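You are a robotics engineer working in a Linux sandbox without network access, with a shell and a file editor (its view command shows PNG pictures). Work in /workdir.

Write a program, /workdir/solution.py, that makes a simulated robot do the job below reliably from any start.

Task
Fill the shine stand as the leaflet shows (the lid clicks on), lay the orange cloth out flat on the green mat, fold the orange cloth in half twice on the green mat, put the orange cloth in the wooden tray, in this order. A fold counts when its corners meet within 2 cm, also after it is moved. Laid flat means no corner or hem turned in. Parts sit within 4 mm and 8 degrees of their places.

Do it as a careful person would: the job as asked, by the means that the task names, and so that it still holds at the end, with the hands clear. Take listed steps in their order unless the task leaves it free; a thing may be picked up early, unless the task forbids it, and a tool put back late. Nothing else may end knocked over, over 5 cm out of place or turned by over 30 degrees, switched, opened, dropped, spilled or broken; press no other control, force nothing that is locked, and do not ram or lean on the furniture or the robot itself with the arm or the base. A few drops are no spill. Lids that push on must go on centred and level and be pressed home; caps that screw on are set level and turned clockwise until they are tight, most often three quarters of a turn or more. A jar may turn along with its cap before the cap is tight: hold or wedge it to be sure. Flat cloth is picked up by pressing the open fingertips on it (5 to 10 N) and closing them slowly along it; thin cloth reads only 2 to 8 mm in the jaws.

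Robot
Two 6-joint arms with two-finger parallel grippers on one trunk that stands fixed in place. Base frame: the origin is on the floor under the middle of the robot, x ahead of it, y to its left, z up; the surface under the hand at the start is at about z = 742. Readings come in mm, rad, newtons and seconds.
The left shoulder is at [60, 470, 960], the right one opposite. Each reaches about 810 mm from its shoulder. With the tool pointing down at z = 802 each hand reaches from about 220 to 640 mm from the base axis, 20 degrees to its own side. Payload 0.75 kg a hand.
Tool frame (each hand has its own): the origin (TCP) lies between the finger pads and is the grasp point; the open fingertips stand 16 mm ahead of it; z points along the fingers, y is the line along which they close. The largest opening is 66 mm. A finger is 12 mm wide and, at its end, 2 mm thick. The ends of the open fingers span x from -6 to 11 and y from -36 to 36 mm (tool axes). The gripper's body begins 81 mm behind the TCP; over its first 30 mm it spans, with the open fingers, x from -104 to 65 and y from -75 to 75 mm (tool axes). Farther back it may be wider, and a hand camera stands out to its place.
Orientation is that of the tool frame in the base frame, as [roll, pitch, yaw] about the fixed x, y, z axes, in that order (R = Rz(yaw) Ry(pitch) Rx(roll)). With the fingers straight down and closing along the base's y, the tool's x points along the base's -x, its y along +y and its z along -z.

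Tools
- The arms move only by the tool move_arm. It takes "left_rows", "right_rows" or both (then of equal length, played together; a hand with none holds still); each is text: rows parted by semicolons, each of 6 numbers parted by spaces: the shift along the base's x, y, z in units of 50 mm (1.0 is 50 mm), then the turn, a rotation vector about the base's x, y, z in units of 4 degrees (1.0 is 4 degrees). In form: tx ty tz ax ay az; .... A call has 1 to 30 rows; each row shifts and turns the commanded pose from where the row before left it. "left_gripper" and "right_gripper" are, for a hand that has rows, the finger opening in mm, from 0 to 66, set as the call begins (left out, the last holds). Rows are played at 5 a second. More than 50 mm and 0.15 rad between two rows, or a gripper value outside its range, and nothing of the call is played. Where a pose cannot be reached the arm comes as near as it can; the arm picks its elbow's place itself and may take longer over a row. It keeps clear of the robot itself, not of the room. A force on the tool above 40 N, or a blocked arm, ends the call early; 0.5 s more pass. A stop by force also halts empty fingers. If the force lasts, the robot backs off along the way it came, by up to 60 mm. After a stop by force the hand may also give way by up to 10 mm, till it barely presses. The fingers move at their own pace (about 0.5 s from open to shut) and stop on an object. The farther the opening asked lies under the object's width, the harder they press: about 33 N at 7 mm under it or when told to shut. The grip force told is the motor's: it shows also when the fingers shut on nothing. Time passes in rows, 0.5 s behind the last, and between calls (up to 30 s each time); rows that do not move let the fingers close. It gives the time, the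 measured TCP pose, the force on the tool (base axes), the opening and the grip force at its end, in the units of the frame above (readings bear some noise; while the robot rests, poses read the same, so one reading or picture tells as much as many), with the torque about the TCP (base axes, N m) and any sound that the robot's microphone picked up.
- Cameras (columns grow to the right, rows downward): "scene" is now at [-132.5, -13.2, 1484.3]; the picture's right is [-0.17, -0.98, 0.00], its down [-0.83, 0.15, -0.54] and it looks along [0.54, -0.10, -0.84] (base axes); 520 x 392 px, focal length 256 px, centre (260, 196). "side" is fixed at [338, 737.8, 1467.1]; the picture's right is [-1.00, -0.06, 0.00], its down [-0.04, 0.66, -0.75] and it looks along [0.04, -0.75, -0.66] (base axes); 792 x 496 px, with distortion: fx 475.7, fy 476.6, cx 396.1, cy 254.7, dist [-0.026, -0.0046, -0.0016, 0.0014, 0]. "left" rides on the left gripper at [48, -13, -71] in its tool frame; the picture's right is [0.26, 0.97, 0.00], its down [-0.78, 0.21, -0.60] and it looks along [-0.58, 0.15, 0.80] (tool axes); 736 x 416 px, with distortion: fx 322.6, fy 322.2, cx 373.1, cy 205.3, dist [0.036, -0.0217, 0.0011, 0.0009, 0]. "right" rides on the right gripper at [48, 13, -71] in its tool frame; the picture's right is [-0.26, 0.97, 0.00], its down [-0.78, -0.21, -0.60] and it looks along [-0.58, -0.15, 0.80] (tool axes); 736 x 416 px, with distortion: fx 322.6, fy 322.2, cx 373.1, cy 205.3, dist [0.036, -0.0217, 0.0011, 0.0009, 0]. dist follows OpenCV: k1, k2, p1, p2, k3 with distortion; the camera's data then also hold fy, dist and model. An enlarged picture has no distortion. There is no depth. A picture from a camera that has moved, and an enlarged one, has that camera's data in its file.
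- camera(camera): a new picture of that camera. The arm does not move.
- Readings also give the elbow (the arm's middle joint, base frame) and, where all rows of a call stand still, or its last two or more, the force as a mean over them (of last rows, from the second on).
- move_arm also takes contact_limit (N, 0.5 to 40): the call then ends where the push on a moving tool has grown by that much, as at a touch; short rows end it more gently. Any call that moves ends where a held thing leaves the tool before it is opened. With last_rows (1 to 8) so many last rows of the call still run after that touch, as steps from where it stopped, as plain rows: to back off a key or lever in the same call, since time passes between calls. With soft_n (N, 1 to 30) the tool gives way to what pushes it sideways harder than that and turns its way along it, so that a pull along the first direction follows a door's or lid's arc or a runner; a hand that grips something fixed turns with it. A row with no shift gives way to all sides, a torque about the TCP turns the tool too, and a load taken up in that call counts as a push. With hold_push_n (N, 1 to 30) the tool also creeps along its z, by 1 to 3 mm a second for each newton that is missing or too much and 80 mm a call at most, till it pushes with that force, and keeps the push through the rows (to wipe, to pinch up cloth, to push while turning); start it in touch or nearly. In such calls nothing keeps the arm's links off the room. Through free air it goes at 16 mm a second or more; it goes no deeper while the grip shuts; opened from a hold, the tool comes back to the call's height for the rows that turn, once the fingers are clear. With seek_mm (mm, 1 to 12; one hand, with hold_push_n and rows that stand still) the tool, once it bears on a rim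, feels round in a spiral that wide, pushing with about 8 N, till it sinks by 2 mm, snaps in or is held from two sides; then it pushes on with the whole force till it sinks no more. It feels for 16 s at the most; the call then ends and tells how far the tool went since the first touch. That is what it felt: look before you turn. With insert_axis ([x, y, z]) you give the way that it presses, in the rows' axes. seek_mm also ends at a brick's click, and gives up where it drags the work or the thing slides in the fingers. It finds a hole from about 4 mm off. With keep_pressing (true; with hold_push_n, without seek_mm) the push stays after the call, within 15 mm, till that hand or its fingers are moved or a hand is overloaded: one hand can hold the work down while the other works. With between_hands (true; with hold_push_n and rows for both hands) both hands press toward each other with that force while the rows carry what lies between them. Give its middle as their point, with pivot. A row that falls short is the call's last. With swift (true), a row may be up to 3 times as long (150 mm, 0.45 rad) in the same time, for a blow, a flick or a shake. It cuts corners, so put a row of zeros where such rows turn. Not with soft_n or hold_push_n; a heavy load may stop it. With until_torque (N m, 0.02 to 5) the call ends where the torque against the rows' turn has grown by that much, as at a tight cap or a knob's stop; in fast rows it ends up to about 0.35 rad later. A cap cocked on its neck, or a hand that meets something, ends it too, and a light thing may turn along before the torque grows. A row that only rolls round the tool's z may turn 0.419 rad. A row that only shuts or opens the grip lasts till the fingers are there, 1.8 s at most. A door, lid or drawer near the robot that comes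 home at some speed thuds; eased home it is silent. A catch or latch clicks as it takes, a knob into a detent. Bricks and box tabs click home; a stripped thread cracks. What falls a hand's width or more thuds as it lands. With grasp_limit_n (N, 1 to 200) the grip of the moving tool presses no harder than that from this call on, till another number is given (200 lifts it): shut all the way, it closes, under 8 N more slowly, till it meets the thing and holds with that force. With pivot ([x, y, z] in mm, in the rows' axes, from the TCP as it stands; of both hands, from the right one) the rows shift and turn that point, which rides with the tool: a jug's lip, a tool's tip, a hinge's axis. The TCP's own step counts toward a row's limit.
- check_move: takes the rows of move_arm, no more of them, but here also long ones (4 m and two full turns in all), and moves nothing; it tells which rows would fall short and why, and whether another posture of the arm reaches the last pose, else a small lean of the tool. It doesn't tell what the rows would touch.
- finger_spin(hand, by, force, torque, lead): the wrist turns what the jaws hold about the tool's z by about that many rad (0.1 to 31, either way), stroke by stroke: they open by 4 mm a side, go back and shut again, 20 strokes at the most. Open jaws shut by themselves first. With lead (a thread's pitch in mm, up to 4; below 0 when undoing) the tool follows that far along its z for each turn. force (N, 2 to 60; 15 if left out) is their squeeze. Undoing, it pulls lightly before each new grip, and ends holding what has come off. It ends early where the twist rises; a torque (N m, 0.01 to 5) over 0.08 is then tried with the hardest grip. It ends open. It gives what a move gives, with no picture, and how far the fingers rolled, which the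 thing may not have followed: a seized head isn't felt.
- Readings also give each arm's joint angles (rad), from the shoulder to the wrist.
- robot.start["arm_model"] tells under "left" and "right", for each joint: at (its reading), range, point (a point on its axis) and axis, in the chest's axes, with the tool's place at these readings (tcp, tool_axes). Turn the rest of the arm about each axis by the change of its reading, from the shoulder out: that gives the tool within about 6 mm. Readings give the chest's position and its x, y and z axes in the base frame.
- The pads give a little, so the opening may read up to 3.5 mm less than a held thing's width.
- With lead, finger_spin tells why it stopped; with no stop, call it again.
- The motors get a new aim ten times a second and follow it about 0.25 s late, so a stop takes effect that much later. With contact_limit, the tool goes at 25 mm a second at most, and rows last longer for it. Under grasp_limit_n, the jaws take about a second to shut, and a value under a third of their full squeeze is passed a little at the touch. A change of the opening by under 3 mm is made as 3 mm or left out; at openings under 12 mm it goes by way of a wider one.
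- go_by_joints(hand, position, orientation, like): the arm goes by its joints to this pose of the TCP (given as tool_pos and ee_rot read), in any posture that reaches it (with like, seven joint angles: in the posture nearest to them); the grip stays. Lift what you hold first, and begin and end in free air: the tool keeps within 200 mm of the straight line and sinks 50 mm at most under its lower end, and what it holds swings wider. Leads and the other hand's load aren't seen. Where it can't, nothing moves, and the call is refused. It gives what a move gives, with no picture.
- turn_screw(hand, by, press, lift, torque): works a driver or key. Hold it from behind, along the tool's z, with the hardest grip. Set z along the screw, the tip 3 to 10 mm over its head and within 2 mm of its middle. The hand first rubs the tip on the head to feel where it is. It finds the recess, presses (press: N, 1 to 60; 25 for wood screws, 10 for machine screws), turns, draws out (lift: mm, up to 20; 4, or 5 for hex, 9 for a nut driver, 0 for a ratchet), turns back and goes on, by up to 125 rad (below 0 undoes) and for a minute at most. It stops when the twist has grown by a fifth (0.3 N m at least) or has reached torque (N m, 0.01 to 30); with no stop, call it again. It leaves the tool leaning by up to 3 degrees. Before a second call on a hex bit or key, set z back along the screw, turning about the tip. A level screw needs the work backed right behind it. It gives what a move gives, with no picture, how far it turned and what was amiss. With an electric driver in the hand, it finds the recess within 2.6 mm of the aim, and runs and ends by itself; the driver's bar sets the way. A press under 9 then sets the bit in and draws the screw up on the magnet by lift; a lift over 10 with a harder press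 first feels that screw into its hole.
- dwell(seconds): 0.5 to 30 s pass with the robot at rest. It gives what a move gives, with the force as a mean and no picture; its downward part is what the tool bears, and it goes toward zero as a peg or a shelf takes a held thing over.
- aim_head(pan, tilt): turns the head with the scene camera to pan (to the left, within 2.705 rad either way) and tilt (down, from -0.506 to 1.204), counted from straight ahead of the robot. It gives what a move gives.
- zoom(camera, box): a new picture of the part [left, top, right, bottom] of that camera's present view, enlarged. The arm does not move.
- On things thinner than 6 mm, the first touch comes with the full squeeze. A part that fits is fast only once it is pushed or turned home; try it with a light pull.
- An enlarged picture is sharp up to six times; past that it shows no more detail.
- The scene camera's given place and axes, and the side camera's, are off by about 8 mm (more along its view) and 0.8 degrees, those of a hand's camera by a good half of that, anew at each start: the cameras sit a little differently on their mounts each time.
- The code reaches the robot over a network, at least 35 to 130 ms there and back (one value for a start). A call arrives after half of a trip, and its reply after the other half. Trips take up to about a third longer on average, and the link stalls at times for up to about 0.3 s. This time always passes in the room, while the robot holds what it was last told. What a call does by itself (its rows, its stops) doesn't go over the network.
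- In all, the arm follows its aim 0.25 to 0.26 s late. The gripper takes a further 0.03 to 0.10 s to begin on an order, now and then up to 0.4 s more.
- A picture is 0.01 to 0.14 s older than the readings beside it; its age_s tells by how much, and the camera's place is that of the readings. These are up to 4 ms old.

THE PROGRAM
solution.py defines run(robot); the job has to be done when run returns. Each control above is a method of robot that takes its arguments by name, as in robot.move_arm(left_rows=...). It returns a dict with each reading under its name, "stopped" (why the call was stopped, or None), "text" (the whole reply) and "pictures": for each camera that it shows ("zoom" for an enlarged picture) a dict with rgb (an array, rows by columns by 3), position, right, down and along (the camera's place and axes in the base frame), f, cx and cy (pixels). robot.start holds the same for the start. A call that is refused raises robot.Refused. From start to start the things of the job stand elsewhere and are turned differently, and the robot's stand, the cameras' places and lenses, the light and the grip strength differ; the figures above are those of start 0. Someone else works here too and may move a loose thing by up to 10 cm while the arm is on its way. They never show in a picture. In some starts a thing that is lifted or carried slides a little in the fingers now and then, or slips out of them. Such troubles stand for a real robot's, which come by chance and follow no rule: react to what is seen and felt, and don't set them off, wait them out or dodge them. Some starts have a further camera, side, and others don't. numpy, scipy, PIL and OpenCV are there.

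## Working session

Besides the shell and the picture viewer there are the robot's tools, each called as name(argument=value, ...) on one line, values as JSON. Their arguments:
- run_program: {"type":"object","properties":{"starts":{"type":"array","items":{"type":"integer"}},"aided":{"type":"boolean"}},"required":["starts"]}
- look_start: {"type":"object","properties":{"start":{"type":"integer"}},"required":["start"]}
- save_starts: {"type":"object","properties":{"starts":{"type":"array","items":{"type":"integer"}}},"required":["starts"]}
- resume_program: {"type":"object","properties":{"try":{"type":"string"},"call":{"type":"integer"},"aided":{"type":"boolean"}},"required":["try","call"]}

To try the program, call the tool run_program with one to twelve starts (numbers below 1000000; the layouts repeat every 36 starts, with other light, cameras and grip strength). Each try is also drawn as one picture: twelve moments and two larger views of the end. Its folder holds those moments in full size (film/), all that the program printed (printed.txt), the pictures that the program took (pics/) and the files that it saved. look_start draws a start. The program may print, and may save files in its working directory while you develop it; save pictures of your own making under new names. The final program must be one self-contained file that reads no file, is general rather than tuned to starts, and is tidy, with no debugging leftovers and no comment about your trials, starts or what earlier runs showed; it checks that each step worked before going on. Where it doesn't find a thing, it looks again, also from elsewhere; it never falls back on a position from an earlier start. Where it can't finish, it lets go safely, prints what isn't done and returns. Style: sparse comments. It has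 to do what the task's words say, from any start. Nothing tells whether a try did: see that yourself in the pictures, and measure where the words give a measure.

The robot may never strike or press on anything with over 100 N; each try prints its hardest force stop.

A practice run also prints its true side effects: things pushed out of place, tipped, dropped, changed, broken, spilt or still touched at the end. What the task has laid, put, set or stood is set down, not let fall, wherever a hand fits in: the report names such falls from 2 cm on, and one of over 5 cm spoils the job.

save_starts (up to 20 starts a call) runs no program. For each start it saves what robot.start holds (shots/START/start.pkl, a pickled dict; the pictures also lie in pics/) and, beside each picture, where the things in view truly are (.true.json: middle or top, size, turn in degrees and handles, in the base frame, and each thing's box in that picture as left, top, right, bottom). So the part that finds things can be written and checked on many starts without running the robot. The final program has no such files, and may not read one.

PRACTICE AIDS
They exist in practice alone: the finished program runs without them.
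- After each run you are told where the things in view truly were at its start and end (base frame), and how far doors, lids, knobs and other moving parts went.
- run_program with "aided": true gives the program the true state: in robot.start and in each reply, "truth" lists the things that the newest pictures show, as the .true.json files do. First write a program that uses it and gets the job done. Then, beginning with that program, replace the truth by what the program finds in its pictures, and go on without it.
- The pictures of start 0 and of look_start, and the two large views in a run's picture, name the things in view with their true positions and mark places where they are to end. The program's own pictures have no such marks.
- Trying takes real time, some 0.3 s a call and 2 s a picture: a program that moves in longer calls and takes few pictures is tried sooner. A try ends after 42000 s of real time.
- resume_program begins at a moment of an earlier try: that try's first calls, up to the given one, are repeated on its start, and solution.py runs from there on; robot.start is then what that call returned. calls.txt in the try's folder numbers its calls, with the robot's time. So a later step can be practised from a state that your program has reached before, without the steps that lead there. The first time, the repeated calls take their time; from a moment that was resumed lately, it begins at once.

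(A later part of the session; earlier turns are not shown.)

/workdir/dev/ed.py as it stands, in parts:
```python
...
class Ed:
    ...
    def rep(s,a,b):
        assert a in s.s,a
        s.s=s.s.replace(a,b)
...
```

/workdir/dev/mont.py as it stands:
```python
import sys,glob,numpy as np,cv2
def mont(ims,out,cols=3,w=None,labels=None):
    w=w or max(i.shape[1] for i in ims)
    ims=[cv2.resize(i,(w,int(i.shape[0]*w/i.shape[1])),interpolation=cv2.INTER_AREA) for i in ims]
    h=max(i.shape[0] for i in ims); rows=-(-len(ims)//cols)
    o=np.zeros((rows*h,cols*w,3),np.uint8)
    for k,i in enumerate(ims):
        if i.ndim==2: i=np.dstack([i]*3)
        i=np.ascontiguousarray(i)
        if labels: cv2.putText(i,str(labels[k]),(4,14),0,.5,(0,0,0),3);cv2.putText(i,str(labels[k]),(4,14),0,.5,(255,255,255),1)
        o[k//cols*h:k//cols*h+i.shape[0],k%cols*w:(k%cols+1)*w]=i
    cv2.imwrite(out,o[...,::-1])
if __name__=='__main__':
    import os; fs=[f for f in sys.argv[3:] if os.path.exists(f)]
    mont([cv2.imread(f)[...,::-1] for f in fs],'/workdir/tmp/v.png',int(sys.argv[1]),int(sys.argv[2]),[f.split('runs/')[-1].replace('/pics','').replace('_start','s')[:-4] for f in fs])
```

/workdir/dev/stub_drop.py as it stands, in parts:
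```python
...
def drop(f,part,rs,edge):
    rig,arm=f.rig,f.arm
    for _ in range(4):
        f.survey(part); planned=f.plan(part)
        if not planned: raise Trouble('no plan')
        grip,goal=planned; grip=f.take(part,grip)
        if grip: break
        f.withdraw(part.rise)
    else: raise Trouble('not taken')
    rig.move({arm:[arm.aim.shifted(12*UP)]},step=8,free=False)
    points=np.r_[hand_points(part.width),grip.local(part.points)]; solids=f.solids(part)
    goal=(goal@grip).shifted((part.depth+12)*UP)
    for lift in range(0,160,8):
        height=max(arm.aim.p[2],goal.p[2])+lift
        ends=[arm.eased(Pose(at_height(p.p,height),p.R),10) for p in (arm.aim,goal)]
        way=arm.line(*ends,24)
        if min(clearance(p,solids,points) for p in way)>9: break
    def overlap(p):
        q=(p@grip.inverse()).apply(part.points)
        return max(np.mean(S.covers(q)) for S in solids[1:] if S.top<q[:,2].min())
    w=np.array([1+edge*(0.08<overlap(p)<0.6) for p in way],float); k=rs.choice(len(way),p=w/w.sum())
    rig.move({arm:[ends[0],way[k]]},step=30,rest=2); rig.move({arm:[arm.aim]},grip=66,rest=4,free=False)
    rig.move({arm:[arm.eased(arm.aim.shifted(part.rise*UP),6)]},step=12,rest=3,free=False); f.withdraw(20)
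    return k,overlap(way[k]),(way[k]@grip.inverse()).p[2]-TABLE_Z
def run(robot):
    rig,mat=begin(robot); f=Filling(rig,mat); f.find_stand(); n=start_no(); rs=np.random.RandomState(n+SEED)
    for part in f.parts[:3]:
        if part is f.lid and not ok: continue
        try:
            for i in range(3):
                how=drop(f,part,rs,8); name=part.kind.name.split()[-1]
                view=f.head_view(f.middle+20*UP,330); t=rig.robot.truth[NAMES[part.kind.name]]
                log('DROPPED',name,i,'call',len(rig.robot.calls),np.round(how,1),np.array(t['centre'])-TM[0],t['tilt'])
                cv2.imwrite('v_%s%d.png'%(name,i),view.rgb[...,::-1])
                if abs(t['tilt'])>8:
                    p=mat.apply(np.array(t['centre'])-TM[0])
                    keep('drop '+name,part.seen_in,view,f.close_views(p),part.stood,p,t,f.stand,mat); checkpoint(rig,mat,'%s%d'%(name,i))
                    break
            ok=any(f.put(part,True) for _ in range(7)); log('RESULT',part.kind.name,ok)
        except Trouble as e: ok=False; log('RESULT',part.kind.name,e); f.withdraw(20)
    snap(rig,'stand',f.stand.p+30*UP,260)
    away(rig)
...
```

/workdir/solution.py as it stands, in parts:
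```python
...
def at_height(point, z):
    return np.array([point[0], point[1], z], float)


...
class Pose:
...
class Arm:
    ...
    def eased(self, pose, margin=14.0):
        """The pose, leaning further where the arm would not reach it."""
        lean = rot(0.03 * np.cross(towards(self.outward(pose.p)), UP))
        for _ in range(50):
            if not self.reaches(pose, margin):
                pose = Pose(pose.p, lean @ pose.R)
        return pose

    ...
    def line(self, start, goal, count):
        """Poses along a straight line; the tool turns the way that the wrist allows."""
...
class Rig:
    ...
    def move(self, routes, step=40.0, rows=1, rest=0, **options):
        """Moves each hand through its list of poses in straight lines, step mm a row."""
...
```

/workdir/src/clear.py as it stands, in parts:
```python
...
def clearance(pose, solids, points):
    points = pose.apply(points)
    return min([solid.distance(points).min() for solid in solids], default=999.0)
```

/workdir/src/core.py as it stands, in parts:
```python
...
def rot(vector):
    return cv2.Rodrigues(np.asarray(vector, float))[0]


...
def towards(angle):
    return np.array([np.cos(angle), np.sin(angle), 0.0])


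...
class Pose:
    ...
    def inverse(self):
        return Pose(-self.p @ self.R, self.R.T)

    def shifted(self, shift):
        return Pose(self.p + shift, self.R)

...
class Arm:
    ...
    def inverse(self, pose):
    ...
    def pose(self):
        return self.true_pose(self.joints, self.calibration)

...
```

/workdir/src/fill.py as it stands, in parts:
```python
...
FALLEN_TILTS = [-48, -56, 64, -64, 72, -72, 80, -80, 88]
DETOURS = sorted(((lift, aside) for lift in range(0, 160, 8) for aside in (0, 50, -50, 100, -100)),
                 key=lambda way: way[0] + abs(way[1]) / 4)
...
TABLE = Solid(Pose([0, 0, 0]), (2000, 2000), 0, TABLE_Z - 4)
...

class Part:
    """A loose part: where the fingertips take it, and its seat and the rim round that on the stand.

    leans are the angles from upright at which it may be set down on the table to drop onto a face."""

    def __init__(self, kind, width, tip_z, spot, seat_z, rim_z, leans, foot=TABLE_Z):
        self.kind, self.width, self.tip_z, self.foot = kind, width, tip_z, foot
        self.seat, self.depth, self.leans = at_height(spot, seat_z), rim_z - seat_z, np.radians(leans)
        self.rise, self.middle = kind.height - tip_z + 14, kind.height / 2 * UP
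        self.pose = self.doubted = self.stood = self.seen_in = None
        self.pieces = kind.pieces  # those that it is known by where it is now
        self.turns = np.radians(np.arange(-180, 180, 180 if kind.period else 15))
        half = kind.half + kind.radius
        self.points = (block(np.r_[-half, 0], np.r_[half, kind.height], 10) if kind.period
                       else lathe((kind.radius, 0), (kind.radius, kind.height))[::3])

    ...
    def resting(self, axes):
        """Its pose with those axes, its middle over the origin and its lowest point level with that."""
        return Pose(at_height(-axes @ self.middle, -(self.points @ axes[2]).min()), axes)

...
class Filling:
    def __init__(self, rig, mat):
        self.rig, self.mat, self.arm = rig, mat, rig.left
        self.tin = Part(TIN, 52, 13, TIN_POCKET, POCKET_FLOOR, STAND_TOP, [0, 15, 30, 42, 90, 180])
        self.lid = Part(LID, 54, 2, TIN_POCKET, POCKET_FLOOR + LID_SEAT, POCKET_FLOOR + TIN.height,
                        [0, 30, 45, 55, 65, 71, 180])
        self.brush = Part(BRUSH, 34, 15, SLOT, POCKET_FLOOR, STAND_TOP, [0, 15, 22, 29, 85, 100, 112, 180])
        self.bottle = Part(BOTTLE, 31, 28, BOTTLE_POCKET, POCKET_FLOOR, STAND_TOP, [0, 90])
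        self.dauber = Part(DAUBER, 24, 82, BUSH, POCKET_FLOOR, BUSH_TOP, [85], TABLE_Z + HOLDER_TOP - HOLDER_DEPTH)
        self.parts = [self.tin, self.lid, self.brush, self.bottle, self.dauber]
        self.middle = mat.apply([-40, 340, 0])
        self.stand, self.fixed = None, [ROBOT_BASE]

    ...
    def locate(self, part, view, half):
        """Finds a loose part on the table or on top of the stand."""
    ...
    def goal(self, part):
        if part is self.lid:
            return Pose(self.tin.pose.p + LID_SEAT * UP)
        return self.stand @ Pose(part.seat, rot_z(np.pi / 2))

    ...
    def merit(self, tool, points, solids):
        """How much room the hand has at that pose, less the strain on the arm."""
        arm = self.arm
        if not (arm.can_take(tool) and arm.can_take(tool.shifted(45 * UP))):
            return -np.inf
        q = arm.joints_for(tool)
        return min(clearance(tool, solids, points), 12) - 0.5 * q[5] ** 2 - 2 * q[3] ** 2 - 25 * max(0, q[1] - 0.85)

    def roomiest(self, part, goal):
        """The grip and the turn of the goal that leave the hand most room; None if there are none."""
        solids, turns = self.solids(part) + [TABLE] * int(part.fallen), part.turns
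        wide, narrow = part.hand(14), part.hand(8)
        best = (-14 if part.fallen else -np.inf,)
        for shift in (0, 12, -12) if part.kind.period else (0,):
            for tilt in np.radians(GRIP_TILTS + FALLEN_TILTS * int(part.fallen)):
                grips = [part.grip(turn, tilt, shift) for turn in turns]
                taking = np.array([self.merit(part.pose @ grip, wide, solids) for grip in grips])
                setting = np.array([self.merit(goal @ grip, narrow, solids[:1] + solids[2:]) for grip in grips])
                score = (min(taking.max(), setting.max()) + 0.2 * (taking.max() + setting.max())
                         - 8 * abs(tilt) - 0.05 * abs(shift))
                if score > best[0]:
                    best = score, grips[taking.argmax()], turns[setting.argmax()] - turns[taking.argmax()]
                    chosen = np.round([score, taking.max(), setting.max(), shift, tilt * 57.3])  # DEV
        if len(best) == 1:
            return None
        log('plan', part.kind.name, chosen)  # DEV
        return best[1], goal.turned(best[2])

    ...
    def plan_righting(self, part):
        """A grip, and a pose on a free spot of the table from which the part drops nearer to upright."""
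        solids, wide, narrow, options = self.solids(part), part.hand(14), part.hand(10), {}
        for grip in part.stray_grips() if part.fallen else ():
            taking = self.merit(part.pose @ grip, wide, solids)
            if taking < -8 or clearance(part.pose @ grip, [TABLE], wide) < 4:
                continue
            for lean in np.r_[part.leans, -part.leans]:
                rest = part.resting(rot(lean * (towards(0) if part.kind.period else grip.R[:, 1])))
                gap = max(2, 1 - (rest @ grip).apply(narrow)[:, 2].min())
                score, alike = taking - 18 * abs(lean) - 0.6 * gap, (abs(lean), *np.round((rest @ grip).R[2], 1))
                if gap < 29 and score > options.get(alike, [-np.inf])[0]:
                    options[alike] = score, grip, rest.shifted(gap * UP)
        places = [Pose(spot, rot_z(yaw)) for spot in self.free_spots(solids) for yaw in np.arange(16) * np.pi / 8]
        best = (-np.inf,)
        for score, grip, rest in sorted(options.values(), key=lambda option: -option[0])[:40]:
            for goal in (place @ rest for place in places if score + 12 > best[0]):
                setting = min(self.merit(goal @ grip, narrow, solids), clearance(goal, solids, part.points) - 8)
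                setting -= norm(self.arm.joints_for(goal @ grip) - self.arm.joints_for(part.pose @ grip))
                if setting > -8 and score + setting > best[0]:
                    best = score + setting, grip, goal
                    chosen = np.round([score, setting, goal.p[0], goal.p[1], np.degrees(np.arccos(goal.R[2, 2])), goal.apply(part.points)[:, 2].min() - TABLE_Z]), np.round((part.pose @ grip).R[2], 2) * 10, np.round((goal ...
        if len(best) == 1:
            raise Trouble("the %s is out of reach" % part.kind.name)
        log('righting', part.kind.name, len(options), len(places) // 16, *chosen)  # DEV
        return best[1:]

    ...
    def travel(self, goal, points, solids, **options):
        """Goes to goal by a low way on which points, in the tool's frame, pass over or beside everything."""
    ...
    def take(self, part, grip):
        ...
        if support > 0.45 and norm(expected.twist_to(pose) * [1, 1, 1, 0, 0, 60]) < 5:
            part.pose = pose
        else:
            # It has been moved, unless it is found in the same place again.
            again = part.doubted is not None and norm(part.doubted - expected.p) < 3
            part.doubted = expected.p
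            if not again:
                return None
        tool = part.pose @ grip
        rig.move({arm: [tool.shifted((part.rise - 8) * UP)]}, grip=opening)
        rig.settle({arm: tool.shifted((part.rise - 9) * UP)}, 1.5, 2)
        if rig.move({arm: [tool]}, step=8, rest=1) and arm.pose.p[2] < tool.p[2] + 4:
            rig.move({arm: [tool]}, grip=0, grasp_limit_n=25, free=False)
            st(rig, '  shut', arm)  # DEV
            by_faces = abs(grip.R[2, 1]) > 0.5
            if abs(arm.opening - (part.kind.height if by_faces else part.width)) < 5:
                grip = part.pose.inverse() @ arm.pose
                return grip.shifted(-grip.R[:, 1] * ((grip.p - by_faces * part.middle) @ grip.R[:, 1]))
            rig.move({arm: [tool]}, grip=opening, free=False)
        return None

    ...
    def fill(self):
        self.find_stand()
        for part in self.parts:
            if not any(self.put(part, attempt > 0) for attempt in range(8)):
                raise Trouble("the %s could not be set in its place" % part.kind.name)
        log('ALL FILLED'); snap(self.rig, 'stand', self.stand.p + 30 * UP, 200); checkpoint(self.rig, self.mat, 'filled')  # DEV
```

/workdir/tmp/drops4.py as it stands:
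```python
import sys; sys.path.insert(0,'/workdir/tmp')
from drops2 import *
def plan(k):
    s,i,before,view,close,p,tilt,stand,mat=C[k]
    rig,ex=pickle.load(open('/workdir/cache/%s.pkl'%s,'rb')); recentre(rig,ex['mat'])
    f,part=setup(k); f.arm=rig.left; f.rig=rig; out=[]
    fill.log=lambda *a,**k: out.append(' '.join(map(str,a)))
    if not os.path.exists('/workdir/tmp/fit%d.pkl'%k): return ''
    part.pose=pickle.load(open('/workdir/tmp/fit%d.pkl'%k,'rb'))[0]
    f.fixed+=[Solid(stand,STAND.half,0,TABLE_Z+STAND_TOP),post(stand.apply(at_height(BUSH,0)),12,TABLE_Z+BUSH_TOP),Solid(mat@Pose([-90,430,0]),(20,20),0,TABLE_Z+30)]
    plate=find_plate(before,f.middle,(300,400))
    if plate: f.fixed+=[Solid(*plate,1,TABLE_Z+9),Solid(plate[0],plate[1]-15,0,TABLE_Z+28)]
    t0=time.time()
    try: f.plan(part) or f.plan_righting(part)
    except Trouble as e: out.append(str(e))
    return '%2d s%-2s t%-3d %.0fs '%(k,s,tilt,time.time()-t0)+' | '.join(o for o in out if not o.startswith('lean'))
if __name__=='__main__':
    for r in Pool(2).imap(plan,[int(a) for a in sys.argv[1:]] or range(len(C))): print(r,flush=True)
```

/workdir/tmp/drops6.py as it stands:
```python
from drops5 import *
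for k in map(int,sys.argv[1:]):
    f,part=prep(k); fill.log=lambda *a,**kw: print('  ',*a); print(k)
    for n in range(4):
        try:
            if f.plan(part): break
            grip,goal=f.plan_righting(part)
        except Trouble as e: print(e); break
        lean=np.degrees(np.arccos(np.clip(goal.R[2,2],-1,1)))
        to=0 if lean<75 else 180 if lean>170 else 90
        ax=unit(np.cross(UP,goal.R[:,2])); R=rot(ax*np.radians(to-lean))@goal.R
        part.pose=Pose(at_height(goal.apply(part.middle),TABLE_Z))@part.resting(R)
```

```bash
cd /workdir && sed -n '/DROPPED brush 0/,$p' runs/116_start2/log.txt | cut -c1-200; sed -n '/DROPPED brush 0/,$p' runs/116_start10/log.txt | cut -c1-200; sed -n '/DROPPED lid 1/,/RESULT/p' runs/116_start11/log.txt | cut -c1-200 | head -40; ls runs/116_start2 runs/116_start2/pics | tail -40; python3 dev/mont.py 2 700 runs/116_start2/v_brush0.png runs/116_start2/v_stand.png runs/116_start10/v_brush0.png runs/116_start10/v_stand.png runs/116_start11/v_lid1.png runs/116_start14/v_lid0.png
```

```text
DROPPED brush 0 call 97 [ 5.   0.2 62. ] [-86. 299.  13.] 0
    brush 0.19    bottle 0.98    dauber 0.69
  fallen 1141 0.9 [369.8 196.2 752.8] [-0. -0. -1.] TRUE 40.1 -0.2 2.2 t0
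RESULT brush no plan
DROPPED brush 0 call 194 [11.  1. 54.] [-91. 329.  13.] 0
    brush 0.49    bottle 0.99    dauber 0.7
  fallen 1313 0.84 [406.9 196.8 753.7] [ 0. -0. -1.] TRUE -3.2 29.2 1.3 t0
RESULT brush no plan
DROPPED lid 1 call 86 [ 9.   0.2 89. ] [-74. 387.  17.] 146
state lid1 at call 91
    tin lid 0.33    brush 0.98    bottle 0.99    dauber 0.39
  fallen 571 0.98 [417.3 290.7 756.3] [-0.   0.5 -0.8] TRUE -1.1 -0.5 2.7 t146
righting tin lid 16 1 [-31.  -5. 289. 149.  71.   2.] [ 2.6 -0.3 -9.7] [-8.7  0.  -4.8]
  near 0.73 [-0.9 -0.4  2.3] TRUE -0.2 -0.1 0.4 t146
    tin lid 0.33    brush 0.98    bottle 0.99    dauber 0.4
  fallen 580 0.99 [417.1 290.7 756.6] [-0.   0.5 -0.8] TRUE -0.9 -0.5 2.4 t146
righting tin lid 17 1 [-32.  -5. 289. 149.  71.   2.] [ 2.6 -0.2 -9.7] [-8.7  0.  -4.8]
  near 0.8 [-0.6 -0.4  2. ] TRUE -0.4 -0.1 0.4 t146
STOPPED 116 stopped in row 3 (left hand): the force on the tool passed its limit at 41 N (the readings are from after the stop); the commanded pose is now the measured one
    tin lid 0.33    brush 0.98    bottle 0.98    dauber 0.35
  fallen 574 0.99 [417.2 290.8 756.7] [-0.1  0.5 -0.8] TRUE -1.0 -0.6 2.3 t146
righting tin lid 16 1 [-31.  -1. 290. 149.  71.   2.] [ 2.5  0.3 -9.7] [-8.7 -0.  -4.8]
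  near 0.77 [-0.6 -0.5  1.6] TRUE -0.4 -0.1 0.7 t146
STOPPED 130 stopped in row 2 (left hand): the force on the tool passed its limit at 60 N (the readings are from after the stop); the commanded pose is now the measured one
    tin lid 0.34    brush 0.98    bottle 0.99    dauber 0.39
  fallen 568 0.95 [417.7 290.9 755.6] [-0.   0.6 -0.8] TRUE -1.5 -0.6 3.4 t146
righting tin lid 12 1 [-31.  -5. 289. 149.  71.   2.] [ 2.5 -0.4 -9.7] [-8.7 -0.  -4.8]
  near 0.76 [-1.3 -0.6  2.9] TRUE -0.1 -0.0 0.6 t146
STOPPED 142 stopped in row 2 (left hand): the force on the tool passed its limit at 40 N (the readings are from after the stop); the commanded pose is now the measured one
STOPPED 145 stopped in row 2 (left hand): the force on the tool passed its limit at 51 N (the readings are from after the stop); the commanded pose is now the measured one
    tin lid 0.33    brush 0.98    bottle 0.99    dauber 0.39
  fallen 578 0.97 [417.  290.7 756.7] [-0.1  0.5 -0.8] TRUE -0.8 -0.4 2.3 t146
righting tin lid 20 1 [-30.  -5. 289. 149.  71.   2.] [ 2.7 -0.8 -9.6] [-8.7 -0.  -4.8]
  near 0.69 [-0.5 -0.4  1.2] TRUE -0.3 -0.1 1.1 t146
STOPPED 159 stopped in row 3 (left hand): the force on the tool passed its limit at 49 N (the readings are from after the stop); the commanded pose is now the measured one
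    tin lid 0.33    brush 0.98    bottle 0.99    dauber 0.35
  fallen 571 0.98 [416.9 290.6 756.7] [-0.   0.6 -0.8] TRUE -0.7 -0.4 2.3 t146
righting tin lid 16 1 [-31.  -1. 290. 149.  71.   2.] [ 2.5  0.3 -9.7] [-8.7 -0.  -4.8]
STOPPED 168 stopped in row 26 (left hand): the force on the tool passed its limit at 40 N (the readings are from after the stop); the commanded pose is now the measured one
    tin lid 0.37    brush 0.98    bottle 0.99    dauber 0.35
  fallen 584 0.97 [416.4 290.5 756.8] [-0.   0.5 -0.8] TRUE -1.2 -0.3 2.2 t146
righting tin lid 11 1 [-64.  11. 290. 153. 180.   5.] [ 5.1  1.4 -8.5] [ -0.  -0. -10.]
  near 0.78 [-0.3 -0.   1.1] TRUE -0.9 -0.3 1.2 t146
  shut 183 l -1.5 1.2 -3.9 F-3 1 8 o51.8
  way 16 0
  aside 188 l -0.3 1.1 3.3 F-4 5 18 o51.8
RESULT tin lid False
050_zoom.json
050_zoom.png
053_left.json
053_left.png
055_left.json
055_left.png
060_left.json
060_left.png
073_zoom.json
073_zoom.png
078_left.json
078_left.png
082_left.json
082_left.png
084_zoom.json
084_zoom.png
085_zoom.json
085_zoom.png
088_left.json
088_left.png
092_left.json
092_left.png
095_left.json
095_left.png
099_left.json
099_left.png
103_zoom.json
103_zoom.png
105_left.json
105_left.png
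118_zoom.json
118_zoom.png
119_zoom.json
119_zoom.png
122_left.json
122_left.png
124_left.json
124_left.png
128_zoom.json
128_zoom.png
```

View /workdir/tmp/v.png

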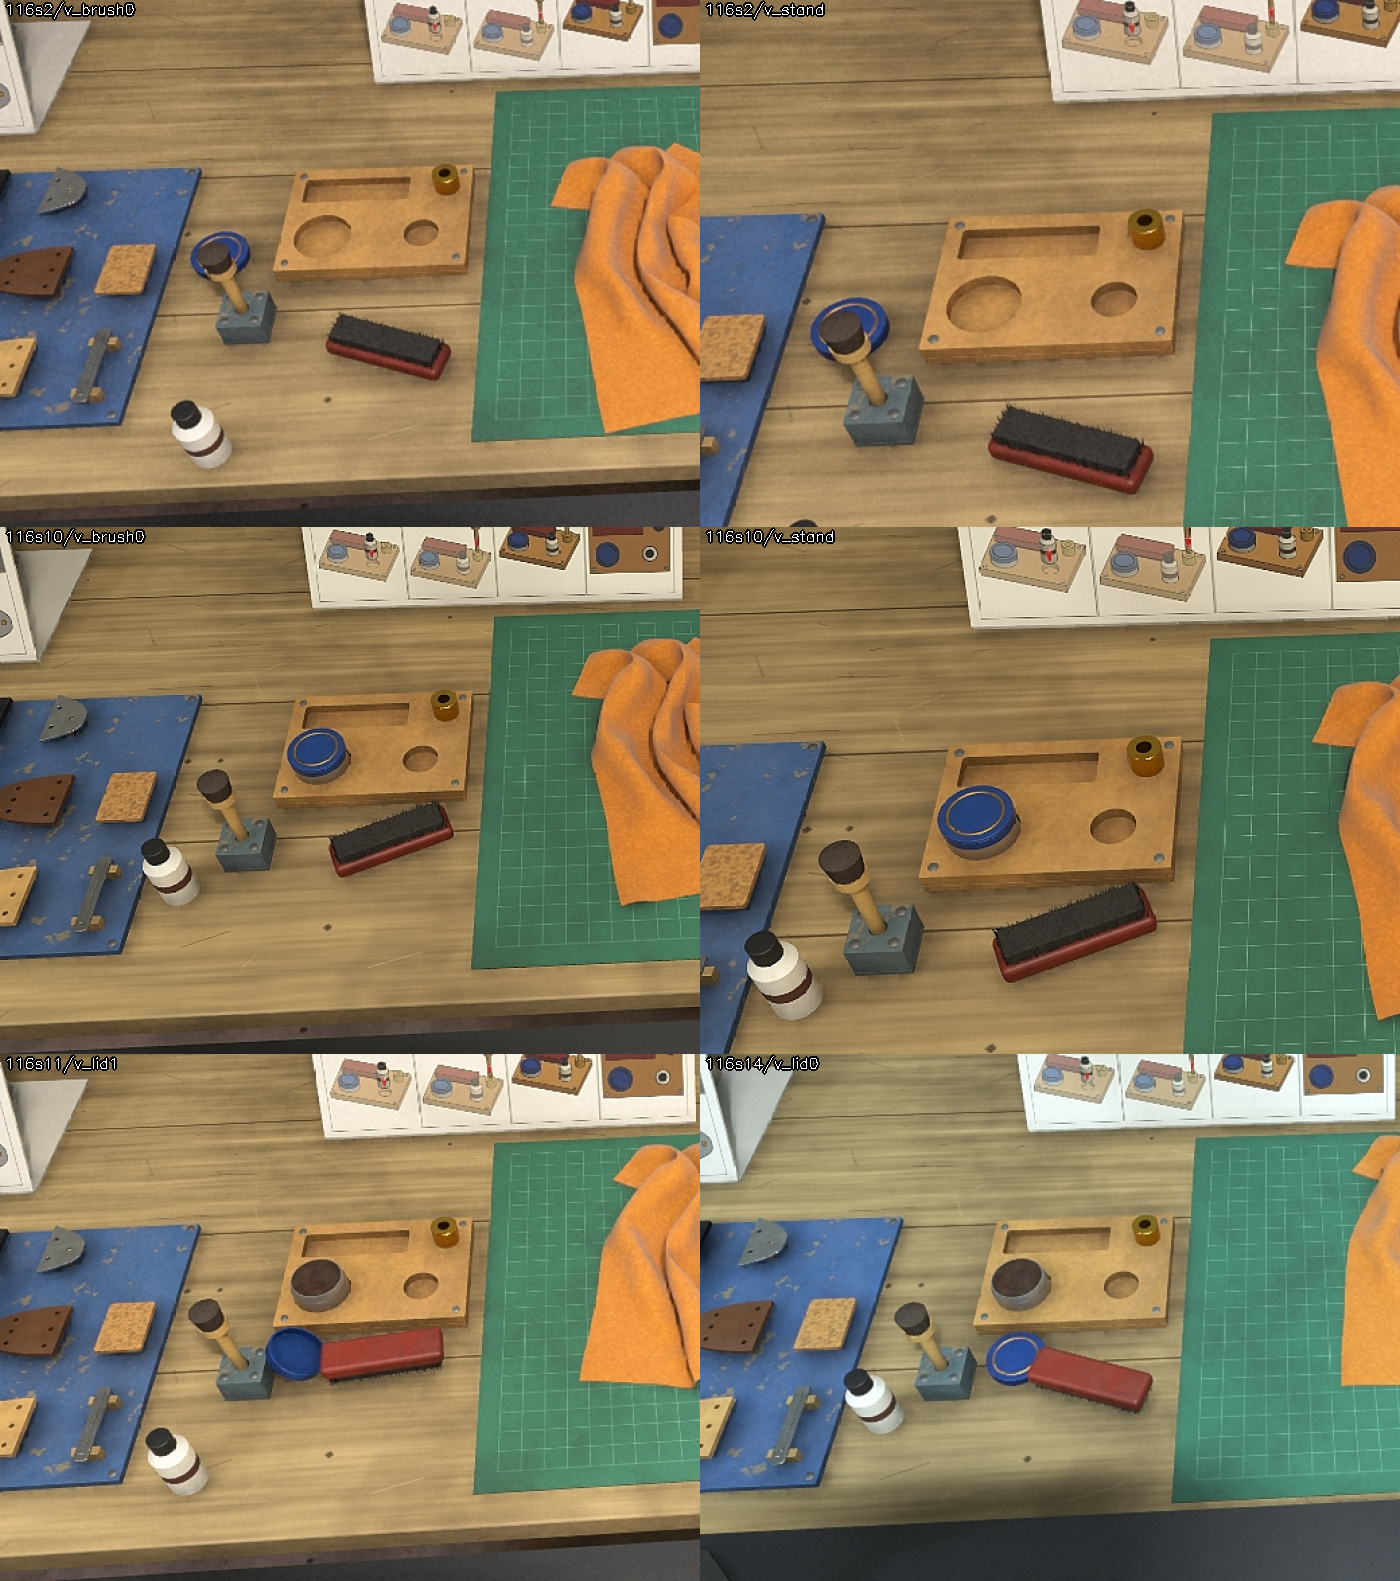

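```bash
cd /workdir && export OMP_NUM_THREADS=1 && PYTHONPATH=dev python3 - <<'EOF'
from ed import Ed
with Ed('src/fill.py') as e:
    e.rep("[0, 15, 22, 29, 85, 100, 112, 180])","[0, 15, 22, 29, 45, 55, 65, 180])")
    e.rep("rest = part.resting(rot(lean * (towards(0) if part.kind.period else grip.R[:, 1])))",
          "rest = part.resting(rot(lean * (towards(0) if by_faces(grip) else grip.R[:, 1])))")
    e.rep("""            by_faces = abs(grip.R[2, 1]) > 0.5
            if abs(arm.opening - (part.kind.height if by_faces else part.width)) < 5:
                grip = part.pose.inverse() @ arm.pose
                return grip.shifted(-grip.R[:, 1] * ((grip.p - by_faces * part.middle) @ grip.R[:, 1]))
""","""            if abs(arm.opening - (part.kind.height if by_faces(grip) else part.width)) < 5:
                grip = part.pose.inverse() @ arm.pose
                return grip.shifted(-grip.R[:, 1] * ((grip.p - by_faces(grip) * part.middle) @ grip.R[:, 1]))
""")
    e.rep("""class Part:
""","""def by_faces(grip):
    \"\"\"Whether the fingers close on a part's top and bottom.\"\"\"
    return abs(grip.R[2, 1]) > 0.5


class Part:
""")
    e.rep("""            if taking < -8 or clearance(part.pose @ grip, [TABLE], wide) < 4:
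""","""            if taking < -8 or min(clearance(tool, [TABLE], wide) - 6, clearance(tool, solids, wide)) < -2:
""")
    e.rep("""            taking = self.merit(part.pose @ grip, wide, solids)
""","""            tool = part.pose @ grip
            taking = self.merit(tool, wide, solids)
""")
    e.rep("        best = (-14 if part.fallen else -np.inf,)\n","        best = (-np.inf,)\n")
    e.rep("""                score = (min(taking.max(), setting.max()) + 0.2 * (taking.max() + setting.max())
                         - 8 * abs(tilt) - 0.05 * abs(shift))
                if score > best[0]:
""","""                worse = min(taking.max(), setting.max())
                score = worse + 0.2 * (taking.max() + setting.max()) - 8 * abs(tilt) - 0.05 * abs(shift)
                if score > best[0] and (worse > -4 or not part.fallen):
""")
EOF
cd tmp && python3 drops6.py 0 4 17 6 10 12 21 23; cd ..; python3 tmp/drops4.py
```

```text
0
   righting brush 6 5 [-46.  11. 318. 183. 180.   2.] [ 1.9  0.5 -9.8] [ 2.1 -0.  -9.8]
   righting brush 29 5 [-12.   3. 327. 163.  65.   2.] [ 6.7 -0.  -7.4] [-9.6  0.  -2.9]
   plan brush [10. 11.  7. 12.  0.]
   lean 0
4
   righting brush 3 5 [-46.  12. 315. 147. 180.   2.] [ 0.9 -0.6 -9.9] [ 1.  -0.  -9.9]
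   righting brush 27 5 [-12.   2. 325. 156.  65.   2.] [ 5.9 -0.  -8.1] [-9.8 -0.  -1.9]
   plan brush [12. 11.  8. 12.  0.]
   lean 0
17
   righting brush 9 1 [-46.  11. 320. 151. 180.   2.] [ 2.7  0.4 -9.6] [ 3.1 -0.  -9.5]
   righting brush 29 1 [-11.   1. 329. 161.  65.   2.] [ 5.9 -0.  -8.1] [-9.8 -0.  -1.9]
   plan brush [12. 11.  9. 12.  0.]
   lean 0
6
   righting brush 82 1 [ -4.  10. 330. 157.  45.   2.] [  0.1   0.3 -10. ] [-0.  -7.1 -7.1]
   plan brush [12. 12.  8. 12.  0.]
   lean 0
10
   righting brush 64 5 [ -4.  10. 326. 191.  45.   2.] [ 2.3 -1.7 -9.6] [ 1.5 -7.1 -6.9]
   plan brush [11. 12.  8. 12.  0.]
   lean 0
12
   righting brush 64 1 [-16.  10. 317. 176.  45.   2.] [ 2.7  3.9 -8.8] [ 2.2  7.1 -6.7]
   plan brush [11. 12.  8. 12.  0.]
   lean 0
21
   righting brush 47 4 [-18.   8. 327.  92.  45.   2.] [ 1.1 -3.6 -9.3] [ 0.7 -7.1 -7. ]
   plan brush [ 2. 12.  1. 12.  8.]
   lean 0
23
   righting brush 80 1 [ -4.  10. 330. 164.  45.   2.] [ 2.2  0.2 -9.8] [ 1.5 -7.1 -6.9]
   plan brush [11. 12.  8. 12.  0.]
   lean 0
 0 s0  t180 1s righting brush 6 5 [-46.  11. 318. 183. 180.   2.] [ 1.9  0.5 -9.8] [ 2.1 -0.  -9.8]
 1 s1  t180 3s righting wax tin 22 14 [-31.   2. 520. 356.  90.   2.] [ 6.5 -0.1 -7.6] [-7.4  0.  -6.7]
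 2 s1  t19  0s plan brush [14. 12. 11. 12. -8.]
 3 s10 t90  1s plan wax tin [-7. -1.  6.  0. 56.]
 4 s10 t180 1s righting brush 3 5 [-46.  12. 315. 147. 180.   2.] [ 0.9 -0.6 -9.9] [ 1.  -0.  -9.9]
 5 s11 t90  1s plan wax tin [ -0.   7.   4.   0. -48.]
 6 s11 t90  1s righting brush 82 1 [ -4.  10. 330. 157.  45.   2.] [  0.1   0.3 -10. ] [-0.  -7.1 -7.1]
 7 s14 t180 1s righting wax tin 1 13 [-62.  10. 533. 363. 180.   2.] [-3.2 -0.1 -9.5] [-3.1 -0.  -9.5]
 8 s2  t44  1s plan wax tin [ 12.  11.  11.   0. -28.]
 9 s2  t180 1s the tin lid is out of reach
10 s2  t78  2s righting brush 64 5 [ -4.  10. 326. 191.  45.   2.] [ 2.3 -1.7 -9.6] [ 1.5 -7.1 -6.9]
11 s3  t50  1s plan wax tin [11.  9. 12.  0. 16.]
12 s3  t78  1s righting brush 64 1 [-16.  10. 317. 176.  45.   2.] [ 2.7  3.9 -8.8] [ 2.2  7.1 -6.7]
13 s4  t90  3s righting wax tin 53 15 [ -5.  10. 295. 217.  42.   2.] [-0.1 -2.1 -9.8] [ 7.4  0.  -6.7]
14 s4  t22  1s the brush is out of reach
15 s6  t14  1s plan wax tin [10.  8. 12.  0. 16.]
16 s6  t180 3s righting tin lid 16 13 [-46.  11. 480. 371. 180.   2.] [ 2.1  0.  -9.8] [ 2.1 -0.  -9.8]
17 s6  t180 1s righting brush 9 1 [-46.  11. 320. 151. 180.   2.] [ 2.7  0.4 -9.6] [ 3.1 -0.  -9.5]
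18 s7  t180 1s the wax tin is out of reach
19 s8  t34  1s plan wax tin [  6.   8.   8.   0. -40.]
20 s8  t180 1s righting tin lid 1 1 [-60.  10. 299.  54. 180.   2.] [-2.2  0.1 -9.7] [-2.1  0.  -9.8]
21 s8  t78  2s righting brush 47 4 [-18.   8. 327.  92.  45.   2.] [ 1.1 -3.6 -9.3] [ 0.7 -7.1 -7. ]
22 s9  t180 1s the wax tin is out of reach
23 s9  t90  1s righting brush 80 1 [ -4.  10. 330. 164.  45.   2.] [ 2.2  0.2 -9.8] [ 1.5 -7.1 -6.9]
24 s0  t89  1s plan bottle [ 4.  8.  8.  0. 48.]
25 s1  t85  2s righting dauber 10 10 [-16.  12. 344. 160.  85.   2.] [ 6.  0. -8.] [ 5.7  0.  -8.2]
26 s10 t89  1s plan bottle [-7.  0.  5.  0. 64.]
27 s2  t91  1s plan bottle [ 2.  8.  7.  0. 56.]
28 s3  t99  1s plan dauber [ -6.   2.   5.   0. -72.]
29 s4  t90  1s plan bottle [-1.  8.  5.  0. 64.]
30 s5  t85  0s plan dauber [12. 12. 11.  0. 28.]
31 s6  t90  1s plan bottle [-8. -2.  8.  0. 48.]
32 s7  t85  1s plan dauber [ -2.   4.   7.   0. -64.]
33 s8  t90  0s plan bottle [-4.  7.  3.  0. 64.]
34 s9  t100 1s plan dauber [-13.  -1.  -2.   0.  80.]
```

```bash
cd /workdir && export OMP_NUM_THREADS=1 && PYTHONPATH=dev python3 - <<'EOF'
from ed import Ed
with Ed('src/fill.py') as e:
    e.rep("""            for lean in np.r_[part.leans, -part.leans]:
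                rest = part.resting(rot(lean * (towards(0) if by_faces(grip) else grip.R[:, 1])))
""","""            axis, leans = (towards(0), BRUSH_ROLLS) if by_faces(grip) else (grip.R[:, 1], part.leans)
            for lean in np.radians(np.r_[leans, np.negative(leans)]):
                rest = part.resting(rot(lean * axis))
""")
    e.rep("[0, 15, 22, 29, 45, 55, 65, 180])","[0, 25, 45, 55, 65, 180])")
    e.rep("at_height(spot, seat_z), rim_z - seat_z, np.radians(leans)","at_height(spot, seat_z), rim_z - seat_z, leans")
    e.rep("DETOURS = ","BRUSH_ROLLS = [15, 22, 29]  # degrees about its length from which the brush drops onto its bristles\nDETOURS = ")
    e.rep("leans are the angles from upright","leans are the degrees from upright")
with Ed('dev/stub_drop.py') as e:
    e.rep("""            for i in range(3):
                how=""","""            for i in range(3):
                if i and not f.locate(part,view,(260,280)): break
                how=""")
    e.rep("SEED=0","SEED=100")
    e.rep("how=drop(f,part,rs,8)","how=drop(f,part,rs,2)")
    e.rep("""    for lift in range(0,160,8):
        height=max(arm.aim.p[2],goal.p[2])+lift
        ends=[arm.eased(Pose(at_height(p.p,height),p.R),10) for p in (arm.aim,goal)]
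        way=arm.line(*ends,24)
        if min(clearance(p,solids,points) for p in way)>9: break
""","""    got=[]; move=rig.move; rig.move=lambda r,**k: got.append(r[arm]); f.travel(goal,points,solids); del rig.move
    ends=got[0][:-1]; way=[p for a,b in zip(ends,ends[1:]) for p in arm.line(a,b,24//(len(ends)-1))]
""")
    e.rep("rig.move({arm:[ends[0],way[k]]}","rig.move({arm:ends[:1+(len(ends)>2 and k>=12)]+[way[k]]}")
EOF
cd tmp && python3 drops6.py 0 6 10 | grep -v lean; cd ..; cp dev/stub_drop.py solution.py
```

```text
0
   righting brush 6 5 [-46.  11. 318. 183. 180.   2.] [ 1.9  0.5 -9.8] [ 2.1 -0.  -9.8]
   righting brush 29 5 [-12.   3. 327. 163.  65.   2.] [ 6.7 -0.  -7.4] [-9.6  0.  -2.9]
   plan brush [10. 11.  7. 12.  0.]
6
   righting brush 19 1 [ -1.   0. 326. 159.  29.   6.] [ -0.9   0.3 -10. ] [-0.5 -8.7 -4.8]
   plan brush [12. 12.  8. 12.  0.]
10
   righting brush 16 5 [ -1.   6. 322. 162.  29.   5.] [ 0.3 -1.7 -9.8] [-0.  -8.7 -4.8]
   plan brush [11. 12.  8. 12.  0.]
```

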